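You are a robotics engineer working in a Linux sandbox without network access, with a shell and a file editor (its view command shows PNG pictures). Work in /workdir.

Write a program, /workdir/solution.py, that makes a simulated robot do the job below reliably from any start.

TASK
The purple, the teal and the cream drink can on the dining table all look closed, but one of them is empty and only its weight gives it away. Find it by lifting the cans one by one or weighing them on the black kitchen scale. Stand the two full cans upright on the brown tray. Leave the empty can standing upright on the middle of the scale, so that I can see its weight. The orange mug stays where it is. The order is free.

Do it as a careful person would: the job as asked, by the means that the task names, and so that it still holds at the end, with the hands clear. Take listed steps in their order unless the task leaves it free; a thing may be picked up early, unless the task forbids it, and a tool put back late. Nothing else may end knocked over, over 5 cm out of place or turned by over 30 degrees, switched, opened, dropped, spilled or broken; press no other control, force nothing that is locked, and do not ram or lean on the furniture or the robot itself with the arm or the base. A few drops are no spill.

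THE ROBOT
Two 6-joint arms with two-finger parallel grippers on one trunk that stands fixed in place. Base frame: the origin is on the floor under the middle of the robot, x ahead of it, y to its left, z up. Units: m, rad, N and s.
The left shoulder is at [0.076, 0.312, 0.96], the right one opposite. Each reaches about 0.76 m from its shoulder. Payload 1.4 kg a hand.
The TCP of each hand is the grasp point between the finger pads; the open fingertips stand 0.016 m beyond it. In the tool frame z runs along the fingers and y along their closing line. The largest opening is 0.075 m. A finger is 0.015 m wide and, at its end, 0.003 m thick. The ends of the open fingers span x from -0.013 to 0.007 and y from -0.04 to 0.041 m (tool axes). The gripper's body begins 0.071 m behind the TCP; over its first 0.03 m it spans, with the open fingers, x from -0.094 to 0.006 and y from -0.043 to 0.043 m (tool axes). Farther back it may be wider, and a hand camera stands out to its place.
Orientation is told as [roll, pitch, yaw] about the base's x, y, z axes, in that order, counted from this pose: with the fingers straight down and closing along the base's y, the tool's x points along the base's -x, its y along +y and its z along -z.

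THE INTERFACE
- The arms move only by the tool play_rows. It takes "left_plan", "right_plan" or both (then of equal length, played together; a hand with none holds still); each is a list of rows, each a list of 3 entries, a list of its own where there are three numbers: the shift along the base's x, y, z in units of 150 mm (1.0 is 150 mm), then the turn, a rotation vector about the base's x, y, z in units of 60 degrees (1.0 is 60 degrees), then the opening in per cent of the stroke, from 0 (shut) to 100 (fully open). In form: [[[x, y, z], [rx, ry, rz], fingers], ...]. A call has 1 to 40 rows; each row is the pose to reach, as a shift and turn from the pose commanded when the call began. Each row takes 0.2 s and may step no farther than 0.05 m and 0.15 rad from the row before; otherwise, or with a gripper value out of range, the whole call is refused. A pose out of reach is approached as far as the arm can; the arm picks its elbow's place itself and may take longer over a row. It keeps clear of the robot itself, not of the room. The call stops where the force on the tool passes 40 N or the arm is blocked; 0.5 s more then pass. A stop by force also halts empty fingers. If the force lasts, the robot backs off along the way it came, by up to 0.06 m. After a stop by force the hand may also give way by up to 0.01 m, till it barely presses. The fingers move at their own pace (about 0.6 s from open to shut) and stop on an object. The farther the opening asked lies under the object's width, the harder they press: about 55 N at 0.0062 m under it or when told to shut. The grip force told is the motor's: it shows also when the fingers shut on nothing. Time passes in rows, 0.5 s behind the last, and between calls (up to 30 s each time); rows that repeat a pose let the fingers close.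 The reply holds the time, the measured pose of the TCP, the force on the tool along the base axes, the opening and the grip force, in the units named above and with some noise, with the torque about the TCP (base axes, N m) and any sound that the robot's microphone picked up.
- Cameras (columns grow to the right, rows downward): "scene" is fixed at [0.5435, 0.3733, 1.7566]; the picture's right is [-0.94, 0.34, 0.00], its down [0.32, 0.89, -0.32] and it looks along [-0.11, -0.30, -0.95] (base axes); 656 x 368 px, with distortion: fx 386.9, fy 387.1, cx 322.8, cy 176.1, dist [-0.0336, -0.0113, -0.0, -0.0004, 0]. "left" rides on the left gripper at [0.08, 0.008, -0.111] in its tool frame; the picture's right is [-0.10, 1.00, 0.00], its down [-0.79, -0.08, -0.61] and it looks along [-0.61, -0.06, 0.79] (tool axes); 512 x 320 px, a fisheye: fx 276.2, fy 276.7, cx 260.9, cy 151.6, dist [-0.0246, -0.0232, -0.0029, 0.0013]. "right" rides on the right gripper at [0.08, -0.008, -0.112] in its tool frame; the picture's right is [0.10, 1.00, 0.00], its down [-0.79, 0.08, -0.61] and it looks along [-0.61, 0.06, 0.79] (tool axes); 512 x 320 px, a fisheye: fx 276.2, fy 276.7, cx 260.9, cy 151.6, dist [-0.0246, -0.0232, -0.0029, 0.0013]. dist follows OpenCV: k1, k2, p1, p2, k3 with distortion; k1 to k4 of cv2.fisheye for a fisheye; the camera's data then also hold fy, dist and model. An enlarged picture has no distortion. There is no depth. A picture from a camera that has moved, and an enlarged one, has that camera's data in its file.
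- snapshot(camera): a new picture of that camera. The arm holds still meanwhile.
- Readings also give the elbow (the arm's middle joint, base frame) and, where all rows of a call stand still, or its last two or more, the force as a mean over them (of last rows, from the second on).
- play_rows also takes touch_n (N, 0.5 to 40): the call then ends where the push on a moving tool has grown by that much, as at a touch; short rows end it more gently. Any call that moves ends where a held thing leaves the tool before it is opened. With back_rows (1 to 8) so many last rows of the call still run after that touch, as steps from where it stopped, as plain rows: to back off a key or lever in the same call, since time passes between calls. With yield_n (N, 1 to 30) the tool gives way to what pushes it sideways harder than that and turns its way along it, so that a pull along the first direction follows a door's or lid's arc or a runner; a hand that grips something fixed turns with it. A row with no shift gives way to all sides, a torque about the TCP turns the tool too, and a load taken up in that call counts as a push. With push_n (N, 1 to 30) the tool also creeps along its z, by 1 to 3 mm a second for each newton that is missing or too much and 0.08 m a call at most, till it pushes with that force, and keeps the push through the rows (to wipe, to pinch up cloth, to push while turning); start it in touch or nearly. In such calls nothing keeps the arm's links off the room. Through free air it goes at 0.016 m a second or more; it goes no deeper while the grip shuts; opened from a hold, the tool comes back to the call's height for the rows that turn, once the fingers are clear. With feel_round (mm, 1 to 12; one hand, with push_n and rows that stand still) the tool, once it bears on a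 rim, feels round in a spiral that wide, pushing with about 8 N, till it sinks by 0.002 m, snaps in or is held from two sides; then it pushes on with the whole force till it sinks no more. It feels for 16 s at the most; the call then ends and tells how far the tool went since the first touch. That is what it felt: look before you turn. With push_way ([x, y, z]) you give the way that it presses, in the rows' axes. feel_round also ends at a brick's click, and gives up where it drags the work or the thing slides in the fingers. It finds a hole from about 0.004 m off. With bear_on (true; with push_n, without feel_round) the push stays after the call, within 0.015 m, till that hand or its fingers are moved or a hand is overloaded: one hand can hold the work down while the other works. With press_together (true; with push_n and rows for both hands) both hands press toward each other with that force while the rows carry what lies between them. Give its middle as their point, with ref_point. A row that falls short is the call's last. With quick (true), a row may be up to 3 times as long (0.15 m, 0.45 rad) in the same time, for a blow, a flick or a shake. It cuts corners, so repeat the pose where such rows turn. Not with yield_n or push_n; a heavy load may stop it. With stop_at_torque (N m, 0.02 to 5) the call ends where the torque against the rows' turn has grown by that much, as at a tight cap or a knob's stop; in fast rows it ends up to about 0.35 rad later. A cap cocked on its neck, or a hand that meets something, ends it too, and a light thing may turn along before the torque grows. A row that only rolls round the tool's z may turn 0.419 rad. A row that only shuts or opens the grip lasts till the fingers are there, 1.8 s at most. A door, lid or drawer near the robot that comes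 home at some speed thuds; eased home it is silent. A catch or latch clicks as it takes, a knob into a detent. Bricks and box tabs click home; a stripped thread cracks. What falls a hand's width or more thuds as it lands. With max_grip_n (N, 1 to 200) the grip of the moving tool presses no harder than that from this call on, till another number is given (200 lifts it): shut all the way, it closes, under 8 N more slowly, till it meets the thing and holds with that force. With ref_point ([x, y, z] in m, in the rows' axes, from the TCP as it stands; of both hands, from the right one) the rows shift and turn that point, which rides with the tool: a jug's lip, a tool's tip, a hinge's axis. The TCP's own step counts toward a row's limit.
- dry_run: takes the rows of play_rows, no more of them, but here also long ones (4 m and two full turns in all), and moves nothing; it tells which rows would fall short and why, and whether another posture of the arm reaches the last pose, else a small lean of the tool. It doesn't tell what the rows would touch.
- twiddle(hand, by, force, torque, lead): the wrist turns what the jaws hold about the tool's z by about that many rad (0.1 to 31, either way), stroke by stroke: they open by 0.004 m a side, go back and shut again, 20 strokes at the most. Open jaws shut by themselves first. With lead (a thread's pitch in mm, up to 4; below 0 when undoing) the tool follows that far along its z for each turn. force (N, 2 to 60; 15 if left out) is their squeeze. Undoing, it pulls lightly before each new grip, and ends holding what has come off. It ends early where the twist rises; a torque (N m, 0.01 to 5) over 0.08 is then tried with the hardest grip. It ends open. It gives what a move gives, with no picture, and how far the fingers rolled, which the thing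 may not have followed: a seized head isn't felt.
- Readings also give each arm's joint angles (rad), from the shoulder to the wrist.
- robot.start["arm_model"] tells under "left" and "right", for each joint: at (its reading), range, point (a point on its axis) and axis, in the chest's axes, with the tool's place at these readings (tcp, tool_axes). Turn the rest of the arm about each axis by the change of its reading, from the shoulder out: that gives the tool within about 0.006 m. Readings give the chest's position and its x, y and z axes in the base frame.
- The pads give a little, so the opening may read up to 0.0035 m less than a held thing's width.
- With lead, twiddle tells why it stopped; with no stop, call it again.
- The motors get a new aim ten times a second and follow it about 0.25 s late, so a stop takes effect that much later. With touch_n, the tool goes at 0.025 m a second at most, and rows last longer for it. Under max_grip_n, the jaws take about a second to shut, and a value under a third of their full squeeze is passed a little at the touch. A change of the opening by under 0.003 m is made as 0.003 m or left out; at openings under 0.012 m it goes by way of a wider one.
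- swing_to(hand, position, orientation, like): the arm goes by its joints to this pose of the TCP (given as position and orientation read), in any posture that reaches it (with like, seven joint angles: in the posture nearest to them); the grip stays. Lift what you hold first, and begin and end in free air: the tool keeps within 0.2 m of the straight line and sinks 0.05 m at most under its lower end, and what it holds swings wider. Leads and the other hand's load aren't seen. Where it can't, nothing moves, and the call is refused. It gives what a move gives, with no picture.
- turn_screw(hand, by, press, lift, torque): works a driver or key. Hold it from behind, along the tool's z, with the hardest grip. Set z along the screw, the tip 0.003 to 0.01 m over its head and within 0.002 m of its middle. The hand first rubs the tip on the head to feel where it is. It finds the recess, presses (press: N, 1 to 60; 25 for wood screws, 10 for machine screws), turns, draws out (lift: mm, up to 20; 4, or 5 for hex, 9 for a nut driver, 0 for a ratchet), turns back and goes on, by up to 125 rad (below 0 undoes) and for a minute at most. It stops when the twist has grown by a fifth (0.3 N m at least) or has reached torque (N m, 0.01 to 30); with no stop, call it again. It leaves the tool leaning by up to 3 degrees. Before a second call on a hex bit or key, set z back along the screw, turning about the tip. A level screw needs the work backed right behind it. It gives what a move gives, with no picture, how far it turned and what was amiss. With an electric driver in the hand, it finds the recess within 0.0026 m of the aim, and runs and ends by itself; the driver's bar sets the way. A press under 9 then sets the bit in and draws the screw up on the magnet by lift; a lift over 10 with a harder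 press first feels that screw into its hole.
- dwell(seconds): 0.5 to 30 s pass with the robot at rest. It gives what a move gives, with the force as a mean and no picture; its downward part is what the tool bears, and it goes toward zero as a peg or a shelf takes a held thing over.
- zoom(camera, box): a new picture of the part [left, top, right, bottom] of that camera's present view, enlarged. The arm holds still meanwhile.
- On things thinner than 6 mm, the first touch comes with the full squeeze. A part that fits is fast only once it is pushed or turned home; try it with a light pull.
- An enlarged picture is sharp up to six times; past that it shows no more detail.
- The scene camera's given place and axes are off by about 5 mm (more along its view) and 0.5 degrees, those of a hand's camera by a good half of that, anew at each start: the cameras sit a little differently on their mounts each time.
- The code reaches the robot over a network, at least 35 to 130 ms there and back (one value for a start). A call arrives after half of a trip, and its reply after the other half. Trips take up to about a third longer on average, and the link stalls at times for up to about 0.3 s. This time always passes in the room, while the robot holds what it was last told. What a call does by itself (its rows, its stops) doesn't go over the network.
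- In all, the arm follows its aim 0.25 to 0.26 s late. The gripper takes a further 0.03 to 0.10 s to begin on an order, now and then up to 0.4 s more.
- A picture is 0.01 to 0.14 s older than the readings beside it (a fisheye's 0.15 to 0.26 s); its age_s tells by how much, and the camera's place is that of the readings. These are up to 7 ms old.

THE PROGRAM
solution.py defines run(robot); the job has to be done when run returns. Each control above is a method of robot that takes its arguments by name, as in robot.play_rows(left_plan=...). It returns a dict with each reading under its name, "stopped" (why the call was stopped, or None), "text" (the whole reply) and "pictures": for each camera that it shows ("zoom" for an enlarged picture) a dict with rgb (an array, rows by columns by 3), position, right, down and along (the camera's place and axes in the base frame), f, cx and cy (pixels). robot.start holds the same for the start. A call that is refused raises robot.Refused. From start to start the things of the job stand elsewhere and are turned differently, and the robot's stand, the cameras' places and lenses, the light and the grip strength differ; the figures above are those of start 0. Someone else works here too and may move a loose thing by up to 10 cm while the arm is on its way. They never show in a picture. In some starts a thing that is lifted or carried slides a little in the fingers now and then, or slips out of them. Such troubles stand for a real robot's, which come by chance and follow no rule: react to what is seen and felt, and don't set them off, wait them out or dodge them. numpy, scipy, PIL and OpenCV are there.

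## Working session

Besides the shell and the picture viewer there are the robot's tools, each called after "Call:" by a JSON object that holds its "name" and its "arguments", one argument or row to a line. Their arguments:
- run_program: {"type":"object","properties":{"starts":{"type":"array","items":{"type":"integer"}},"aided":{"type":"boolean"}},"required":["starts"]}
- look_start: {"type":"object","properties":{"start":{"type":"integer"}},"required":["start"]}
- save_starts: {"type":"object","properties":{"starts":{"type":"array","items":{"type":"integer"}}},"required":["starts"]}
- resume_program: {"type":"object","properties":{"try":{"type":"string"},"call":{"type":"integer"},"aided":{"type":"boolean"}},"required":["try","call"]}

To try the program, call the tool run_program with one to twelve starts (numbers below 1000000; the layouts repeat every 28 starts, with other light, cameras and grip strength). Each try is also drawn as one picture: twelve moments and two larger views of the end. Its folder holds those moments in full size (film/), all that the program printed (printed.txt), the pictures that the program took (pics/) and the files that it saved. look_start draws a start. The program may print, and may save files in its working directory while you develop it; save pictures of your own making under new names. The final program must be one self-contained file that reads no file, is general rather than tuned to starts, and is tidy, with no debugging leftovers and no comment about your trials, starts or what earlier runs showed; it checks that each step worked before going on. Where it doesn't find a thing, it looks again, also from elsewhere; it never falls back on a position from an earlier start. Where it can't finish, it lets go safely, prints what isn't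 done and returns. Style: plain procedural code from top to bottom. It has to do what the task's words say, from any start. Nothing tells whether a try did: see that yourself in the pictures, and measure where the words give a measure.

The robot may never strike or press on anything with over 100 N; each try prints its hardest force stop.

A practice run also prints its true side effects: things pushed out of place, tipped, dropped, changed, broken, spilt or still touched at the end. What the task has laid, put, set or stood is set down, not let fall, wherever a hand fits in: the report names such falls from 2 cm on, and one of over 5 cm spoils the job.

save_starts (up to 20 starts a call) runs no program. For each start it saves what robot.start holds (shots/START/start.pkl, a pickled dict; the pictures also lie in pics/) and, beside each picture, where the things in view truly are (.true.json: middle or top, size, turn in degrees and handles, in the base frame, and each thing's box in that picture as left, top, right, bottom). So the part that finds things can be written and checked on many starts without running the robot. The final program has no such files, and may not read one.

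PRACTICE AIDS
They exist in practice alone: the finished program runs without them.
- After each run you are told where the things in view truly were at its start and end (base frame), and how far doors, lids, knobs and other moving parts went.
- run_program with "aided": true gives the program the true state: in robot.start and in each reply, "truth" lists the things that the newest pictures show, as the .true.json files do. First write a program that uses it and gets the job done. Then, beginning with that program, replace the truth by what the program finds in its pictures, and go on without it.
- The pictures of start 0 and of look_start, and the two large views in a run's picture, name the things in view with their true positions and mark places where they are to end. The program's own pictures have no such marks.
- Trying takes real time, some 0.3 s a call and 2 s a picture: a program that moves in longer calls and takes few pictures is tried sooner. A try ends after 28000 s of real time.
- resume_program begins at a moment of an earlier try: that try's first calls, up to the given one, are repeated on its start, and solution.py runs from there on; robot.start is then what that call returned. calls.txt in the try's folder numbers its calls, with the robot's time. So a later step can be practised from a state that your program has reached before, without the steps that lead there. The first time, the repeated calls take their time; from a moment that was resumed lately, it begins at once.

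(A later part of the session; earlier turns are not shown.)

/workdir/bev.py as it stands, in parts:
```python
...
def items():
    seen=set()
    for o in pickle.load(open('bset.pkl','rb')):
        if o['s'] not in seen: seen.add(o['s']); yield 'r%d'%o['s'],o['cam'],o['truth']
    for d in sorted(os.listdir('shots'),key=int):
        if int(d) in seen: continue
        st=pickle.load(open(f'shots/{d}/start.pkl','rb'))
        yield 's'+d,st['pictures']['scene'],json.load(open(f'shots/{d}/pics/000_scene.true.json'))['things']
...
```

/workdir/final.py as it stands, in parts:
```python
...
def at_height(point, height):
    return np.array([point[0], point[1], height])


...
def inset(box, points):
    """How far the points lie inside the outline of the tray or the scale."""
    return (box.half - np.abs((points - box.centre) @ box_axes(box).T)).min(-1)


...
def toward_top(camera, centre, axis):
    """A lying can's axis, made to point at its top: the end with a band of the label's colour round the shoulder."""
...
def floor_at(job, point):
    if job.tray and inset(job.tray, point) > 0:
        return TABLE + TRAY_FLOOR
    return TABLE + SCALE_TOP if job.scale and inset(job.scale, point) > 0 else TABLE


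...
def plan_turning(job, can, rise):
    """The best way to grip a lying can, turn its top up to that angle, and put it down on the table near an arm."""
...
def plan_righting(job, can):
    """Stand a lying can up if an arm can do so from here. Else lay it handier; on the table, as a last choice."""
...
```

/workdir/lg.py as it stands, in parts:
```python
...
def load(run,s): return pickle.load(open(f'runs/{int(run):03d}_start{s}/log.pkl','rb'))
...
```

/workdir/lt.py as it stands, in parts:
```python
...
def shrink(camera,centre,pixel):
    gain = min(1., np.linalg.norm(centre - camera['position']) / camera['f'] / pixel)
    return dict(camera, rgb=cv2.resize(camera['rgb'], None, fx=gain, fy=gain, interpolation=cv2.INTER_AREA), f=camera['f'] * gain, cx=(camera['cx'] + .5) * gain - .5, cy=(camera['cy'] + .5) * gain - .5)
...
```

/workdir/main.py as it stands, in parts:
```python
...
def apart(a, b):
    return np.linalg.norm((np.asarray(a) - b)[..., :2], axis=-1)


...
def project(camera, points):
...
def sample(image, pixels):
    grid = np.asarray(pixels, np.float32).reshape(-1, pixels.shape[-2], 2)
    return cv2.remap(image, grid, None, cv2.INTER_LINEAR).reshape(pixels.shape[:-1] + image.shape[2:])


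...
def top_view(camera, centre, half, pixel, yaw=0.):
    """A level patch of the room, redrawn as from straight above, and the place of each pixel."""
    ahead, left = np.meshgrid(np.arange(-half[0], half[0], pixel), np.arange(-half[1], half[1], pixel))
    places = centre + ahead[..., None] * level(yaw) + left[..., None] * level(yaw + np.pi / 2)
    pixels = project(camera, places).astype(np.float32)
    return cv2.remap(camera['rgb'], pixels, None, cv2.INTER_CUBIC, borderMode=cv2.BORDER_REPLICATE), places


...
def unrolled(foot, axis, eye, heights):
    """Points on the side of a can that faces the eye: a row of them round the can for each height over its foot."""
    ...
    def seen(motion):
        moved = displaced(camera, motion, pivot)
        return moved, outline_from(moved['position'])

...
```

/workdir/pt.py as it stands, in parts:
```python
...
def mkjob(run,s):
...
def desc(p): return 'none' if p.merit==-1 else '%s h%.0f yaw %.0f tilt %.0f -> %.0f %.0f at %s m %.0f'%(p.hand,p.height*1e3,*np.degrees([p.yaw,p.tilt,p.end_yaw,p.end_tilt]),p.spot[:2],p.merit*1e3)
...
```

```bash
cd /workdir && cat lg.py | head -30 && for s in 273 274 277 278 280; do echo == $s; python lg.py 44 $s standup setback | cut -c1-170 | head -12; done
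```

```text
import pickle,sys,glob,numpy as np
np.set_printoptions(precision=3,suppress=True,linewidth=200)
def load(run,s): return pickle.load(open(f'runs/{int(run):03d}_start{s}/log.pkl','rb'))
def mm(v): return ' '.join('%4.0f'%(1e3*x) for x in v)
def mo(v): return mm(v[:3])+' /'+' '.join('%5.1f'%np.degrees(x) for x in v[3:6])
def show(L,skip=(),only=None):
    n=0
    for e in L:
        if e[0]!='note':
            n+=e[0]!='start'
            if e[0]=='play_rows' and e[2]['stopped'] and 'stop' not in skip and (only is None or 'stop' in only): print(n,'STOP',e[2]['stopped'][:150])
            continue
        k,*a=e[1]
        if k in skip or (only and k not in only): continue
        if k=='boxes': t=' '.join('%.2f %s %.0f'%(b.score,b.centre[:2],np.degrees(b.yaw)) for b in a)
        elif k=='box': t='%.2f %s %.0f stays %.2f'%(a[0].score,a[0].centre[:2],np.degrees(a[0].yaw),a[1])
        elif k=='confirm': t='None' if a[0] is None else '%s %.0f'%(a[0].centre[:2],np.degrees(a[0].yaw))
        elif k=='can': t='%.2f %.2f %s'%tuple(a)
        elif k=='sight': t='%s %.2f %s'%(a[0],a[1],mo(a[2]))
        elif k=='sighted': t='%s %.2f full %s  resid %s'%(a[0],a[1],mo(a[2]),mm(a[4]))
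        elif k=='held': t='%s %.2f %s  d %s'%(a[0],a[1],mo(a[2]),mm(a[3]))
        elif k=='heft': r=a[1];h=a[0]; t='%s W %.2f F%s w %.4f at %s'%(h,a[3],r[h+'_force'],r[h+'_grip_width'],mm(a[2]))
        elif k=='touch': t='%s  %s'%(np.round(a[1],1),mm(a[2]))
        elif k in('at grip','carried','released'): t=mm(a[1])
        elif k=='inhand': continue
        elif k=='route': t='room %.3f'%a[1]
        elif k=='reading': t=str(a[2:])
        elif k=='plans': t=' | '.join('%s %s t%.0f y%.0f m%.0f'%(p[0],p[1],np.degrees(p[2]),np.degrees(p[3]),p[4]*1e3) for p in a[0])
        else: t=' '.join(str(np.round(x,3)) if isinstance(x,(float,list,np.ndarray)) else str(x) for x in a)
        print(n,k,t)
== 273
16 setback the can is not where it was seen
163 setback the can slipped out of the fingers
1118 standup left [ -31.618   45.    -103.241   45.   ] [0.4   0.22  0.747] 0.0
== 274
147 setback the can slipped out of the fingers
218 setback the can slipped out of the fingers
287 setback the can slipped out of the fingers
357 setback the can slipped out of the fingers
1483 setback the can slipped out of the fingers
== 277
145 setback the can slipped out of the fingers
== 278
15 setback the can is not where it was seen
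30 setback the can is not where it was seen
168 setback the can slipped out of the fingers
217 standup left [-6.086 45.    63.435 45.   ] [0.38  0.14  0.747] 0.014
227 setback the left arm stopped in row 7 (left hand): the held thing left the tool; the commanded pose is now the measured one
274 standup left [-6.5   45.    63.435 45.   ] [0.38  0.14  0.747] 0.015
355 setback only 2 of the cans were found
656 setback the can slipped out of the fingers
878 setback the can slipped out of the fingers
== 280
119 setback the can is not where it was seen
144 setback the can slipped out of the fingers
189 setback the can slipped out of the fingers
886 setback the can slipped out of the fingers
1405 setback the can slipped out of the fingers
```

```bash
cd /workdir && du -sh runs | tail -1; df -h /workdir | tail -1; cat pt2.py
```

```text
18G	runs
/dev/vda        252G   20G   62G  24% /
from pt import *
import collections
rng=np.random.default_rng(int(sys.argv[1])); cnt=collections.Counter()
for it in range(int(sys.argv[2])):
    s=240+it%10; job,L=mkjob(37,s)
    me=job.cans[rng.integers(3)]; goal=job.scale.centre if 'empty' in me.name else job.tray.centre
    p=me.foot+rng.uniform(0,.85)*(goal-me.foot)*[1,1,0]; a=M.level(rng.uniform(0,6.28)); c=p+.07*a
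    ends=c+np.linspace(-.05,.05,5)[:,None]*a
    oth=[o for o in job.cans if o is not me]
    ins=M.inset(job.tray,ends)
    if min(M.apart(ends,o.foot).min() for o in oth)<.066 or M.inset(job.scale,ends).max()>-.02 or (ins.max()>-.02 and ins.min()<.03) or M.over_table(job,c)<-.06: continue
    me.foot,me.axis=M.at_height(c,M.floor_at(job,c)),a
    hist=[]; dbg=[]; cleared=False
    for k in range(5):
        pl=M.plan_righting(job,me)
        if pl.merit<0 or pl.merit==0 and not cleared:
            if cleared: hist.append('none'); break
            cleared=True; hist.append('clear')
            for i,o in enumerate(oth): o.foot=M.at_height(M.scale_middle(job),M.TABLE+.018) if 'empty' in o.name else M.at_height(job.tray.centre+(.06-.1*i*('empty' in me.name))*M.box_axes(job.tray)[0]*np.sign(M.box_axes(job.tray)[0,0]),M.TABLE+.008)
            continue
        if pl.height==M.LYING_GRIP: hist.append('stand'); break
        hist.append('lay'); dbg.append(desc(pl)+' | '+desc(M.plan_turning(job,me,np.pi/2))); me.axis=pl.way[-1][1]@M.hand_axes(pl.yaw,pl.tilt).T@me.axis; me.foot=pl.spot
    cnt[' '.join(hist)]+=1
    if hist[-1]!='stand': print(s,c[:2],'a %.0f'%np.degrees(np.arctan2(a[1],a[0])),hist,*dbg[-2:],sep='\n   ')
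print(cnt)
```

```bash
cd /workdir && python lg.py 44 277 can lying plans setback spot sight reading heft | cut -c1-190 | awk '$1>140' | head -50
```

```text
145 setback the can slipped out of the fingers
154 can 0.00 0.79 [0.717 0.177 0.755]
155 can 0.00 0.85 [ 0.592 -0.112  0.765]
156 can 0.00 0.37 [0.618 0.129 0.755]
157 can 0.00 0.44 [ 0.832 -0.07   0.747]
158 can 0.00 0.40 [0.632 0.141 0.755]
159 can 0.00 0.17 [0.801 0.301 0.747]
160 can 0.00 0.48 [0.656 0.202 0.755]
162 can 0.00 0.40 [0.632 0.14  0.755]
163 can 0.00 0.38 [ 0.828 -0.068  0.747]
164 can 0.00 0.49 [0.652 0.203 0.755]
166 can 0.00 0.40 [0.632 0.141 0.755]
167 can 0.00 0.49 [0.652 0.203 0.755]
169 can 0.00 0.30 [ 0.23  -0.075  0.747]
170 can 0.00 0.40 [0.632 0.141 0.755]
171 can 0.00 0.25 [ 0.831 -0.07   0.747]
172 can 0.00 0.49 [0.653 0.203 0.755]
174 can 0.00 0.40 [0.632 0.141 0.755]
175 can 0.00 0.42 [ 0.832 -0.07   0.747]
176 can 0.00 0.48 [0.652 0.203 0.755]
202 lying 0.752 [0.66  0.136 0.78 ] [0.675 0.125 0.78 ] [-0.947  0.322  0.   ]
204 reading [np.float32(0.6615397), np.int64(3)]
204 plans left 0.755 t75 y-30 m11
209 sight left 0.72   -2   -1    3 /  0.0  -0.3  -0.2
211 sight left 0.71    3    1    4 / -0.2   0.8   0.2
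217 heft left W 3.37 F[2.2, -0.3, -4.4] w 0.0652 at   -3    1    3
218 heft left W 4.27 F[4.9, -0.5, -6.1] w 0.0652 at   -3    2   26
222 can 0.00 0.42 [ 0.832 -0.07   0.747]
222 spot [0.73  0.196 0.755] 0.016 [3.976 4.268]
244 can 0.00 0.80 [0.73  0.196 0.755]
245 can 0.00 0.85 [ 0.592 -0.112  0.765]
247 can 0.00 0.44 [ 0.832 -0.07   0.747]
248 can 0.00 0.42 [0.656 0.153 0.755]
249 can 0.00 0.19 [0.801 0.301 0.747]
250 can 0.00 0.51 [0.672 0.216 0.755]
252 can 0.00 0.36 [0.657 0.152 0.755]
253 can 0.00 0.42 [ 0.832 -0.068  0.747]
254 can 0.00 0.49 [0.671 0.216 0.755]
256 can 0.00 0.36 [0.661 0.151 0.755]
257 can 0.00 0.51 [0.671 0.216 0.755]
258 can 0.00 0.19 [0.801 0.299 0.747]
260 can 0.00 0.49 [0.671 0.216 0.755]
261 can 0.00 0.42 [ 0.831 -0.07   0.747]
262 can 0.00 0.36 [0.661 0.151 0.755]
263 can 0.00 0.29 [ 0.233 -0.075  0.747]
265 can 0.00 0.36 [0.661 0.151 0.755]
266 can 0.00 0.19 [0.801 0.301 0.747]
267 can 0.00 0.43 [ 0.832 -0.07   0.747]
268 can 0.00 0.52 [0.671 0.216 0.755]
294 lying 0.884 [0.668 0.148 0.78 ] [0.676 0.145 0.78 ] [-0.962  0.273  0.   ]
```

```bash
cd /workdir && for s in 273 274 278 280; do echo == $s; python lg.py 44 $s lying plans setback | cut -c1-190 | awk '$1>140' | head -12; done
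```

```text
== 273
163 setback the can slipped out of the fingers
215 lying 0.829 [0.668 0.22  0.78 ] [0.668 0.212 0.78 ] [-0.846  0.533  0.   ]
217 plans left 0.755 t70 y36 m6
308 lying 0.831 [0.7   0.224 0.78 ] [0.667 0.212 0.78 ] [-0.849  0.529  0.   ]
310 plans left 0.755 t70 y-25 m6
397 lying 0.774 [0.704 0.224 0.78 ] [0.666 0.212 0.78 ] [-0.846  0.532  0.   ]
399 plans left 0.747 t45 y-32 m-3 | left 0.755 t70 y-25 m7
489 lying 0.777 [0.704 0.224 0.78 ] [0.666 0.212 0.78 ] [-0.847  0.532  0.   ]
491 plans left 0.747 t45 y-32 m-3 | left 0.755 t70 y-25 m7
579 lying 0.774 [0.704 0.224 0.78 ] [0.666 0.212 0.78 ] [-0.847  0.531  0.   ]
581 plans left 0.747 t45 y-32 m-3 | left 0.755 t70 y-25 m7
667 lying 0.774 [0.704 0.224 0.78 ] [0.666 0.212 0.78 ] [-0.847  0.532  0.   ]
== 274
147 setback the can slipped out of the fingers
201 lying 0.861 [0.568 0.2   0.78 ] [0.563 0.206 0.78 ] [0.526 0.85  0.   ]
203 plans left 0.755 t40 y-14 m31
218 setback the can slipped out of the fingers
271 lying 0.869 [0.568 0.204 0.78 ] [0.563 0.206 0.78 ] [0.527 0.85  0.   ]
273 plans left 0.747 t-35 y-122 m-2 | left 0.755 t40 y-14 m31
287 setback the can slipped out of the fingers
341 lying 0.851 [0.568 0.2   0.78 ] [0.563 0.206 0.78 ] [0.525 0.851 0.   ]
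343 plans left 0.755 t40 y-14 m31
357 setback the can slipped out of the fingers
412 lying 0.858 [0.568 0.196 0.78 ] [0.563 0.206 0.78 ] [0.524 0.852 0.   ]
414 plans left 0.755 t45 y-14 m31
== 278
141 plans left 0.755 t45 y-47 m31 | left 0.755 t45 y-18 m31
168 setback the can slipped out of the fingers
215 lying 0.869 [0.552 0.084 0.78 ] [0.551 0.072 0.78 ] [-0.994  0.106  0.   ]
217 plans left 0.747 t45 y-6 m14 | left 0.755 t45 y-7 m17
227 setback the left arm stopped in row 7 (left hand): the held thing left the tool; the commanded pose is now the measured one
272 lying 0.798 [0.548 0.088 0.78 ] [0.544 0.076 0.78 ] [-0.994  0.113  0.   ]
274 plans left 0.747 t45 y-6 m15 | left 0.755 t45 y-17 m20
344 lying 0.613 [0.412 0.192 0.78 ] [0.388 0.151 0.78 ] [0.452 0.892 0.   ]
345 lying 0.373 [ 0.46  -0.076  0.78 ] [ 0.468 -0.096  0.78 ] [-0.013  1.     0.   ]
346 lying 0.363 [ 0.448 -0.132  0.78 ] [ 0.468 -0.096  0.78 ] [-0.013  1.     0.   ]
347 lying 0.62 [0.388 0.148 0.78 ] [0.391 0.157 0.78 ] [0.454 0.891 0.   ]
348 lying 0.485 [0.456 0.168 0.78 ] [0.413 0.199 0.78 ] [0.463 0.886 0.   ]
== 280
144 setback the can slipped out of the fingers
156 plans left 0.755 t45 y-42 m31 | left 0.755 t50 y-11 m31
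189 setback the can slipped out of the fingers
246 lying 0.8 [0.576 0.252 0.78 ] [0.569 0.256 0.78 ] [0.318 0.948 0.   ]
248 plans left 0.755 t55 y19 m31
338 lying 0.8 [0.576 0.252 0.78 ] [0.569 0.256 0.78 ] [0.319 0.948 0.   ]
340 plans left 0.755 t55 y19 m31
427 lying 0.796 [0.576 0.252 0.78 ] [0.569 0.256 0.78 ] [0.318 0.948 0.   ]
429 plans left 0.755 t55 y19 m31
514 lying 0.798 [0.576 0.252 0.78 ] [0.569 0.256 0.78 ] [0.318 0.948 0.   ]
516 plans left 0.755 t55 y19 m31
602 lying 0.796 [0.572 0.248 0.78 ] [0.569 0.256 0.78 ] [0.318 0.948 0.   ]
```

```bash
cd /workdir && cat pt.py; cat > pt3.py <<'EOF'
from pt import *
import time
for s in (273,274,277,280,278,276):
    job,L=mkjob(44,s)
    idx=[i for i,e in enumerate(L) if e[0]=='note' and e[1][0]=='lying' and e[1][1]>.6]
    for i in (idx[0],idx[-1]):
        _,sc,place,c,a=L[i][1]
        z=[x for x in L[i:] if x[0]=='zoom'][0][2]; 
        T=[t for t in [e for e in L[:i] if e[0]=='snapshot' and 'scene' in e[2]['pictures']][-1][2]['truth'] if t['name'].endswith(' can')]
        from lt import shrink
        zz=z['pictures']['zoom']; ax=M.toward_top(shrink(zz,c,.0007),c,a)
        me=None
        for can,t in zip(job.cans,T):
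            can.foot=np.array(t['centre'])-.061*M.UP; can.axis=M.UP
            if t['centre'][2]<.8: me=can; can.foot=M.at_height(c,M.floor_at(job,c)); can.axis=ax; tc=t['centre']
        t0=time.time(); p=M.plan_righting(job,me); dt=time.time()-t0
        print(s,'score %.2f'%sc,c,tc,'top',ax[:2],desc(p),'%.1fs'%dt)
        for o in job.cans:
            if o is not me and M.inset(job.tray,o.foot)>0:
                j2=M.Record(**dict(vars(job),cans=[x for x in job.cans if x is not o]))
                print('     without',o.foot,desc(M.plan_turning(j2,me,np.pi/2)),'|',desc(M.plan_turning(j2,me,0)))
EOF
python pt3.py
```

```text
# offline: plan righting for lying cans in logged layouts
import main as M, numpy as np, time, sys
from lg import *
R=M.Record
def mkjob(run,s):
    L=load(run,s); st=L[0][2]; T=st['truth']
    tr=[t for t in T if 'tray' in t['name']][0]; sc=[t for t in T if t['name']=='kitchen scale'][0]
    tray=R(centre=M.at_height(tr['centre'],M.TABLE+M.TRAY_RIM),yaw=np.radians(tr['yaw']),half=M.TRAY_HALF)
    scale=R(centre=M.at_height(sc['centre'],M.TABLE+M.SCALE_TOP),yaw=np.radians(sc['yaw']-90),half=M.SCALE_HALF)
    cans=[R(foot=M.at_height(t['centre'],M.TABLE),axis=M.UP,felt=[],shown=[],doubted=False,name=t['name']) for t in T if t['name'].endswith(' can')]
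    job=R(robot=R(start=st),reading=st,arms={h:R(errors=np.zeros(9)) for h in M.SIDE},cans=cans,tray=tray,scale=scale,table_points=[c.foot for c in cans],note=lambda *a:0)
    import itertools
    for box,sg in itertools.product((tray,scale),itertools.product((-1,1),repeat=2)): job.table_points.append(box.centre+(box.half-.03)*sg@M.box_axes(box))
    return job,L
def desc(p): return 'none' if p.merit==-1 else '%s h%.0f yaw %.0f tilt %.0f -> %.0f %.0f at %s m %.0f'%(p.hand,p.height*1e3,*np.degrees([p.yaw,p.tilt,p.end_yaw,p.end_tilt]),p.spot[:2],p.merit*1e3)
if __name__=='__main__':
  for s in range(240,250):
    job,L=mkjob(37,s)
    for i,e in enumerate(L):
        if e[0]=='note' and e[1][0]=='standup':
            _,_,c,a=e[1]
            T=[x for x in L[:i] if x[0]!='note' and 'truth' in x[2]][-1][2]['truth']
            for can,t in zip(job.cans,[t for t in T if t['name'].endswith(' can')]):
                can.foot=M.at_height(t['centre'],M.TABLE); can.axis=M.UP
                if t['tilt']>45: can.foot=c-M.CAN_R*M.UP; can.axis=a; me=can
            t0=time.time(); p=M.plan_righting(job,me); print(s,c,a,desc(p),'%.1fs'%(time.time()-t0)); break
273 score 0.83 [0.668 0.212 0.78 ] [0.662, 0.217, 0.785] top [ 0.846 -0.533] none 0.4s
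     without [0.718 0.259 0.752] left h75 yaw -32 tilt 40 -> -81 130 at [0.58 0.1 ] m -121 | left h33 yaw -32 tilt 45 -> -117 45 at [0.38 0.14] m 14
273 score 0.73 [0.405 0.21  0.78 ] [0.402, 0.218, 0.78] top [-0.228 -0.974] left h75 yaw -103 tilt -20 -> -56 70 at [0.4 0.2] m 1 1.1s
     without [0.731 0.225 0.752] left h75 yaw -103 tilt -20 -> -56 70 at [0.4 0.2] m 1 | left h33 yaw -103 tilt 15 -> -109 15 at [0.4  0.18] m 14
274 score 0.86 [0.563 0.206 0.78 ] [0.57, 0.203, 0.793] top [0.526 0.85 ] left h33 yaw -122 tilt -35 -> -122 -35 at [0.38 0.1 ] m -0 0.4s
     without [0.65  0.153 0.752] left h75 yaw -122 tilt -35 -> -36 -125 at [0.34 0.1 ] m -305 | left h33 yaw -122 tilt -35 -> -122 -35 at [0.38 0.1 ] m -0
274 score 0.85 [0.563 0.206 0.78 ] [0.571, 0.203, 0.793] top [0.526 0.851] left h33 yaw -122 tilt -35 -> -122 -35 at [0.38 0.1 ] m -1 0.4s
     without [0.648 0.144 0.752] left h75 yaw -122 tilt -35 -> -36 -125 at [0.34 0.1 ] m -305 | left h33 yaw -122 tilt -35 -> -122 -35 at [0.38 0.1 ] m -1
277 score 0.75 [0.675 0.125 0.78 ] [0.659, 0.116, 0.792] top [ 0.947 -0.322] none 0.4s
     without [0.71  0.17  0.752] left h75 yaw -19 tilt 45 -> -10 135 at [ 0.44 -0.16] m -111 | left h33 yaw -19 tilt 45 -> 45 45 at [0.34 0.02] m -0
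277 score 0.92 [0.678 0.153 0.78 ] [0.664, 0.141, 0.785] top [ 0.965 -0.263] none 0.4s
     without [0.729 0.196 0.752] left h75 yaw -15 tilt 45 -> -10 135 at [ 0.44 -0.16] m -111 | left h33 yaw -15 tilt 45 -> 45 45 at [0.34 0.02] m 4
280 score 0.80 [0.569 0.256 0.78 ] [0.572, 0.264, 0.792] top [0.318 0.948] none 0.4s
     without [0.691 0.184 0.752] none | none
280 score 0.79 [0.569 0.255 0.78 ] [0.572, 0.263, 0.792] top [0.318 0.948] none 0.4s
     without [0.687 0.189 0.752] none | none
278 score 0.87 [0.551 0.072 0.78 ] [0.542, 0.077, 0.785] top [ 0.994 -0.106] left h33 yaw -6 tilt 45 -> 51 45 at [0.38 0.04] m 7 0.5s
     without [0.656 0.121 0.752] left h75 yaw -6 tilt 40 -> -108 130 at [ 0.44 -0.12] m -113 | left h33 yaw -6 tilt 45 -> 51 45 at [0.38 0.04] m 7
278 score 0.62 [0.388 0.151 0.78 ] [0.384, 0.16, 0.78] top [0.452 0.892] left h75 yaw 63 tilt -15 -> 12 75 at [0.4  0.12] m 0 0.6s
     without [0.634 0.106 0.752] left h75 yaw 63 tilt -15 -> 12 75 at [0.4  0.12] m 0 | left h33 yaw -117 tilt -5 -> -129 -5 at [0.38 0.04] m 8
276 score 0.87 [0.623 0.161 0.78 ] [0.624, 0.143, 0.785] top [0.954 0.3  ] left h33 yaw 17 tilt 45 -> 62 45 at [0.36 0.14] m 16 0.5s
     without [0.707 0.203 0.752] left h75 yaw 17 tilt 35 -> 11 125 at [ 0.44 -0.14] m -97 | left h33 yaw 17 tilt 45 -> 62 45 at [0.36 0.14] m 16
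276 score 0.66 [0.382 0.127 0.78 ] [0.385, 0.111, 0.78] top [0.485 0.874] left h75 yaw 61 tilt -15 -> 13 75 at [0.38 0.14] m 1 1.1s
     without [0.707 0.203 0.752] left h75 yaw 61 tilt -15 -> 13 75 at [0.38 0.14] m 1 | left h33 yaw 61 tilt 15 -> 62 15 at [0.36 0.14] m 15
```

```bash
cd /workdir && cat > ly2.py <<'EOF'
from lg import *
import re
good=[];bad=[]
for run in (40,41,42,44):
  for d in sorted(glob.glob('runs/%03d_*/log.pkl'%run)):
    L=pickle.load(open(d,'rb')); T=None; seen=set()
    for e in L:
        if e[0]=='snapshot' and 'scene' in e[2]['pictures']: T=[t for t in e[2].get('truth',[]) if t['name'].endswith(' can') and t.get('tilt',0)>45]
        if e[0]=='note' and e[1][0]=='lying':
            _,sc,place,c,a=e[1]; key=tuple(np.round(c[:2],2))
            if key in seen: continue
            seen.add(key)
            dd=min([np.linalg.norm((np.array(t['centre'])-c)[:2]) for t in T] or [1])
            (good if dd<.025 else bad).append((round(float(sc),2),round(dd*1e3),d[5:17]))
print(sorted(good)[:12],len(good)); print(sorted(bad)[::-1][:14],len(bad))
EOF
python ly2.py; cat > te2.py <<'EOF'
import main as M, numpy as np, cv2, pickle, builtins
from lg import *
from lt import shrink
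ims=[]
for s in (273,274,276,277,278,280,281,282):
    L=load(44,s); last=[]
    for i,e in enumerate(L):
        if e[0]=='note' and e[1][0]=='lying' and e[1][1]>.62:
            _,sc,place,c,a=e[1]
            if any(M.apart(c,l)<.01 for l in last): continue
            last.append(c); z=[x for x in L[i:] if x[0]=='zoom'][0][2]['pictures']['zoom']; S=[]
            def mx(*x,key=None):
                if key is None: return builtins.max(*x)
                S.extend(key(v) for v in x); return builtins.max(*x,key=key)
            M.max=mx; t=M.toward_top(shrink(z,c,.0007),c,a)
            v=M.top_view(z,c,(.085,.045),.0006,np.arctan2(t[1],t[0]))[0][::-1].copy()
            cv2.putText(v,'%d %.2f %.2f'%(s,max(S),min(S)),(2,12),0,.45,(255,0,0),1); ims.append(v)
while len(ims)%5: ims.append(0*ims[0])
cv2.imwrite('pics/ends3.png',np.vstack([np.hstack(ims[k:k+5]) for k in range(0,len(ims),5)])[...,::-1])
EOF
python te2.py
```

```text
[(0.59, 22, '044_start276'), (0.61, 10, '044_start278'), (0.62, 8, '044_start278'), (0.7, 7, '044_start282'), (0.73, 8, '044_start273'), (0.74, 8, '042_start256'), (0.75, 18, '044_start277'), (0.76, 8, '041_start245'), (0.76, 8, '042_start256'), (0.77, 7, '040_start240'), (0.77, 7, '041_start245'), (0.78, 2, '041_start242')] 40
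[(0.58, 143, '044_start278'), (0.55, 298, '044_start276'), (0.5, 269, '044_start278'), (0.49, 258, '044_start278'), (0.49, 49, '044_start278'), (0.44, 349, '044_start276'), (0.43, 346, '044_start276'), (0.4, 299, '044_start278'), (0.4, 284, '044_start278'), (0.4, 216, '044_start276'), (0.37, 270, '044_start278'), (0.37, 126, '044_start278'), (0.33, 242, '044_start276'), (0.32, 260, '044_start276')] 15
```

View /workdir/pics/ends3.png

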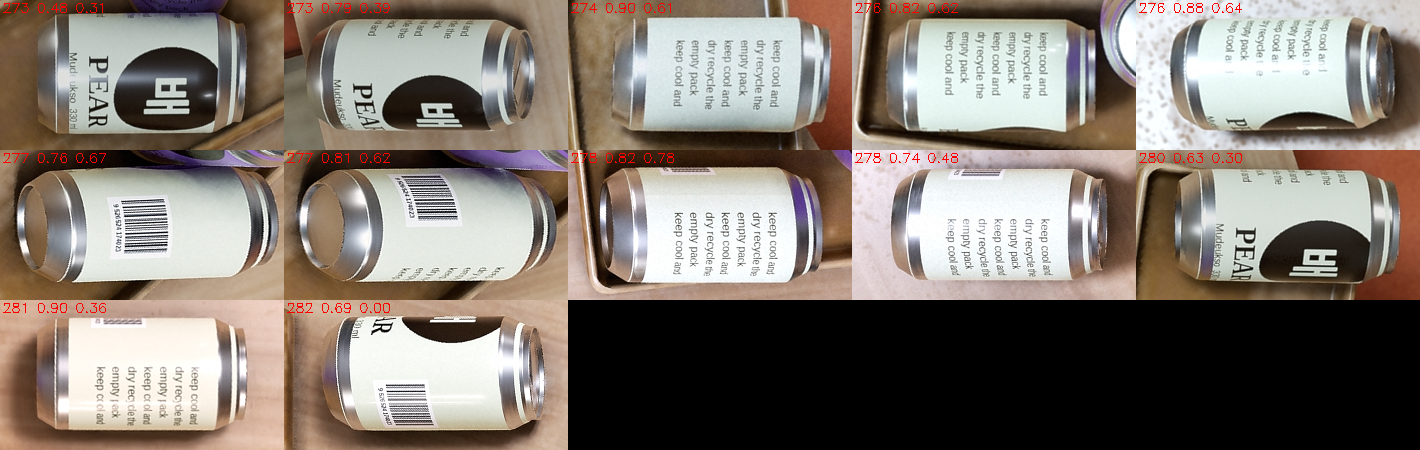

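```bash
cd /workdir && cat > te3.py <<'EOF'
import main as M, numpy as np, cv2, pickle, os
from lg import *
from lt import shrink
if not os.path.exists('ends2.pkl'):
    S=[(z,c,M.toward_top(shrink(z,c,.0007),c,a)) for run,s,z,c,a in pickle.load(open('ends.pkl','rb'))]
    for s in (273,274,276,277,278,280,281,282):
        L=load(44,s); last=[]
        for i,e in enumerate(L):
            if e[0]=='note' and e[1][0]=='lying' and e[1][1]>.62:
                _,sc,place,c,a=e[1]
                if any(M.apart(c,l)<.01 for l in last): continue
                last.append(c); z=[x for x in L[i:] if x[0]=='zoom'][0][2]['pictures']['zoom']
                S.append((z,c,M.toward_top(shrink(z,c,.0007),c,a)))
    pickle.dump(S,open('ends2.pkl','wb'))
S=pickle.load(open('ends2.pkl','rb'))
R={}
for z,c,t in S:
    cam=shrink(z,c,.0007); lab=cv2.cvtColor(cam['rgb'].astype(np.float32)/255,cv2.COLOR_RGB2Lab)*np.float32([.5,1,1])
    P=[]
    for up in (t,-t):
        label,sh=(M.sample(lab,M.project(cam,M.unrolled(c-.061*up,up,cam['position'],rows))) for rows in (np.arange(.02,.1,.002),np.arange(.106,.1215,.0005)))
        P.append(np.median(np.exp(-((sh[:,None]-label)**2).sum(-1)/100).mean(1),axis=1))
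    P=np.array(P)
    R.setdefault('plain',[]).append(P[:,8:24].max(1))
    for d in (5,6,7,8):
        R.setdefault('both%d'%d,[]).append((P[:,d:-d]-np.maximum(P[:,:-2*d],P[:,2*d:])).max(1))
        R.setdefault('below%d'%d,[]).append((P[:,d:-6]-P[:,:-d-6]).max(1))
    if len(R['plain'])>32: print(*(' '.join('%d'%min(9,10*x) for x in p) for p in P),sep='   |  ')
for k,v in R.items():
    v=np.array(v); print(k,np.sort(v[:,0]-v[:,1])[:8].round(2))
EOF
python te3.py
```

```text
0 0 0 0 0 0 0 0 0 0 1 1 4 4 4 4 4 3 1 1 0 0 0 0 0 0 0 0 1 0 1   |  0 0 0 0 0 0 0 0 0 0 0 1 1 3 2 1 2 2 2 2 2 2 2 2 1 1 1 1 0 1 1
0 0 0 0 0 0 0 0 0 0 1 3 7 7 7 7 7 2 0 0 0 0 0 0 0 0 0 0 0 0 0   |  0 0 0 0 0 0 0 0 0 0 0 0 0 0 0 2 3 1 0 0 0 0 0 0 0 0 0 0 0 0 0
3 2 1 1 1 1 1 1 1 1 1 1 1 1 1 2 2 4 7 8 8 8 8 8 7 6 5 3 3 2 2   |  4 1 0 1 1 1 1 1 1 1 1 2 4 5 6 4 1 1 1 1 1 0 0 0 0 0 0 0 0 0 0
0 0 0 0 0 0 0 0 0 0 0 0 0 1 6 8 8 7 3 0 0 0 0 0 0 0 0 0 0 0 0   |  1 1 1 1 1 1 1 1 1 1 2 3 6 5 1 0 0 0 0 0 0 0 0 0 0 0 0 0 0 0 0
8 8 8 8 6 1 0 0 0 0 0 0 0 0 0 0 0 0 0 0 0 6 8 8 8 8 6 1 0 0 0   |  0 3 5 3 0 0 0 0 0 0 0 0 0 0 0 0 0 0 0 0 0 1 4 6 6 6 6 6 6 6 6
1 0 0 0 0 0 0 0 0 0 0 0 0 0 0 0 0 0 1 3 6 6 7 7 7 6 3 1 0 0 0   |  7 7 7 7 7 7 7 7 6 6 6 3 1 1 1 1 1 2 2 2 2 2 4 4 5 4 2 2 1 1 1
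0 0 0 0 0 0 0 0 0 0 0 0 2 5 8 7 7 5 1 0 0 0 0 0 0 0 0 0 0 0 0   |  0 0 0 0 0 0 0 0 1 2 5 6 4 2 2 2 2 2 3 3 3 3 2 2 2 1 1 1 1 0 0
0 0 0 0 0 0 0 0 0 0 0 2 7 8 8 7 5 0 0 0 0 0 0 0 0 0 0 0 0 0 0   |  1 1 1 1 1 1 1 2 3 6 7 7 7 3 0 0 0 0 0 0 0 0 0 0 0 0 0 0 0 0 0
8 8 8 8 8 8 4 0 0 0 0 0 0 0 0 0 0 0 0 0 0 0 1 7 8 8 8 8 6 1 0   |  5 2 0 0 0 0 0 0 0 0 0 0 0 0 0 0 0 0 0 0 0 3 4 4 4 4 4 4 4 5 5
1 0 1 1 1 1 1 1 1 1 1 1 1 1 1 1 1 1 2 3 4 6 6 6 4 4 2 1 1 0 0   |  2 1 0 0 0 0 0 0 0 0 0 0 0 1 2 2 1 0 0 0 0 0 0 0 0 0 0 0 0 0 0
0 0 0 0 0 0 0 0 0 0 0 0 0 6 8 8 8 8 7 0 0 0 0 2 3 3 3 4 4 4 1   |  1 1 1 1 1 1 1 1 1 1 0 0 0 3 2 0 0 0 0 0 0 0 0 0 0 0 0 0 0 0 0
8 7 8 8 8 8 8 8 6 2 1 2 2 1 0 0 0 0 0 0 0 0 0 0 1 3 8 8 8 8 7   |  0 0 0 0 0 0 0 0 0 0 0 0 0 0 0 0 0 0 0 0 0 0 0 0 0 0 0 0 0 0 0
plain [0.04 0.09 0.18 0.19 0.2  0.2  0.21 0.22]
both5 [-0.08  0.01  0.19  0.19  0.2   0.2   0.21  0.23]
below5 [0.09 0.15 0.17 0.2  0.2  0.21 0.21 0.21]
both6 [0.02 0.09 0.2  0.21 0.22 0.23 0.25 0.25]
below6 [0.08 0.17 0.18 0.2  0.2  0.21 0.21 0.22]
both7 [0.01 0.14 0.2  0.21 0.22 0.23 0.25 0.25]
below7 [0.08 0.17 0.2  0.2  0.2  0.21 0.21 0.22]
both8 [-0.12  0.1   0.16  0.19  0.21  0.22  0.23  0.25]
below8 [0.08 0.18 0.2  0.2  0.2  0.21 0.22 0.22]
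```

```bash
cd /workdir && cat > te4.py <<'EOF'
import main as M, numpy as np, cv2, pickle, itertools
from lt import shrink
S=pickle.load(open('ends2.pkl','rb'))
R={}
rows2=np.arange(.104,.1265,.0005)
for z,c,t in S:
    cam=shrink(z,c,.0007); lab=cv2.cvtColor(cam['rgb'].astype(np.float32)/255,cv2.COLOR_RGB2Lab)
    D=[]
    for up in (t,-t):
        label,sh=(M.sample(lab,M.project(cam,M.unrolled(c-.061*up,up,cam['position'],rows))) for rows in (np.arange(.02,.1,.002),rows2))
        D.append((sh[:,None]-label)**2)
    D=np.array(D)
    for wl,sig,q in itertools.product((.5,1),(30,100),(15,25,50)):
        P=np.percentile(np.exp(-(D@[wl*wl,1,1])/sig).mean(2),q,axis=2)
        R.setdefault((wl,sig,q,'plain'),[]).append(P[:,12:33].max(1))
        for d in (7,):
            R.setdefault((wl,sig,q,'below'),[]).append((P[:,d:]-P[:,:-d])[:,4:28].max(1))
            R.setdefault((wl,sig,q,'both'),[]).append((P[:,d:-d]-(P[:,:-2*d]+P[:,2*d:])/2)[:,4:28].max(1))
for k,v in R.items():
    v=np.array(v); print(k,np.sort((v[:,0]-v[:,1])/(np.abs(v[:,0])+np.abs(v[:,1])))[:6].round(2))
EOF
python te4.py
```

```text
(0.5, 30, 15, 'plain') [-0.3   0.2   0.46  0.56  0.59  0.61]
(0.5, 30, 15, 'below') [-0.3   0.2   0.56  0.59  0.61  0.72]
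(0.5, 30, 15, 'both') [-0.3   0.2   0.56  0.6   0.61  0.72]
(0.5, 30, 25, 'plain') [0.14 0.23 0.26 0.35 0.6  0.6 ]
(0.5, 30, 25, 'below') [0.24 0.26 0.35 0.59 0.6  0.66]
(0.5, 30, 25, 'both') [0.23 0.26 0.35 0.48 0.62 0.7 ]
(0.5, 30, 50, 'plain') [0.04 0.15 0.36 0.41 0.52 0.54]
(0.5, 30, 50, 'below') [0.16 0.36 0.42 0.51 0.54 0.59]
(0.5, 30, 50, 'both') [0.15 0.4  0.41 0.44 0.54 0.61]
(0.5, 100, 15, 'plain') [-0.08  0.02  0.05  0.16  0.18  0.22]
(0.5, 100, 15, 'below') [-0.04  0.05  0.17  0.18  0.2   0.23]
(0.5, 100, 15, 'both') [-0.06  0.04  0.2   0.22  0.32  0.38]
(0.5, 100, 25, 'plain') [0.03 0.05 0.05 0.16 0.16 0.17]
(0.5, 100, 25, 'below') [0.09 0.11 0.16 0.17 0.18 0.18]
(0.5, 100, 25, 'both') [0.08 0.08 0.16 0.2  0.28 0.36]
(0.5, 100, 50, 'plain') [0.03 0.06 0.13 0.14 0.16 0.19]
(0.5, 100, 50, 'below') [0.14 0.14 0.16 0.17 0.25 0.25]
(0.5, 100, 50, 'both') [0.1  0.13 0.21 0.28 0.35 0.35]
(1, 30, 15, 'plain') [-0.95  0.38  0.74  0.86  0.9   0.92]
(1, 30, 15, 'below') [-0.95  0.38  0.73  0.9   0.92  0.95]
(1, 30, 15, 'both') [-0.95  0.38  0.85  0.9   0.92  0.98]
(1, 30, 25, 'plain') [0.1  0.3  0.51 0.74 0.83 0.87]
(1, 30, 25, 'below') [0.1  0.3  0.74 0.83 0.86 0.87]
(1, 30, 25, 'both') [0.1  0.3  0.8  0.83 0.87 0.87]
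(1, 30, 50, 'plain') [0.13 0.18 0.31 0.47 0.57 0.58]
(1, 30, 50, 'below') [0.18 0.31 0.47 0.56 0.58 0.77]
(1, 30, 50, 'both') [0.18 0.31 0.47 0.48 0.62 0.72]
(1, 100, 15, 'plain') [-0.34  0.02  0.34  0.36  0.56  0.56]
(1, 100, 15, 'below') [-0.34  0.02  0.34  0.56  0.57  0.62]
(1, 100, 15, 'both') [-0.34  0.02  0.59  0.6   0.61  0.62]
(1, 100, 25, 'plain') [0.02 0.21 0.21 0.26 0.31 0.4 ]
(1, 100, 25, 'below') [0.02 0.22 0.26 0.31 0.4  0.56]
(1, 100, 25, 'both') [0.02 0.22 0.31 0.42 0.5  0.52]
(1, 100, 50, 'plain') [0.   0.03 0.13 0.16 0.31 0.39]
(1, 100, 50, 'below') [0.06 0.16 0.17 0.31 0.4  0.44]
(1, 100, 50, 'both') [0.03 0.15 0.38 0.41 0.41 0.45]
```

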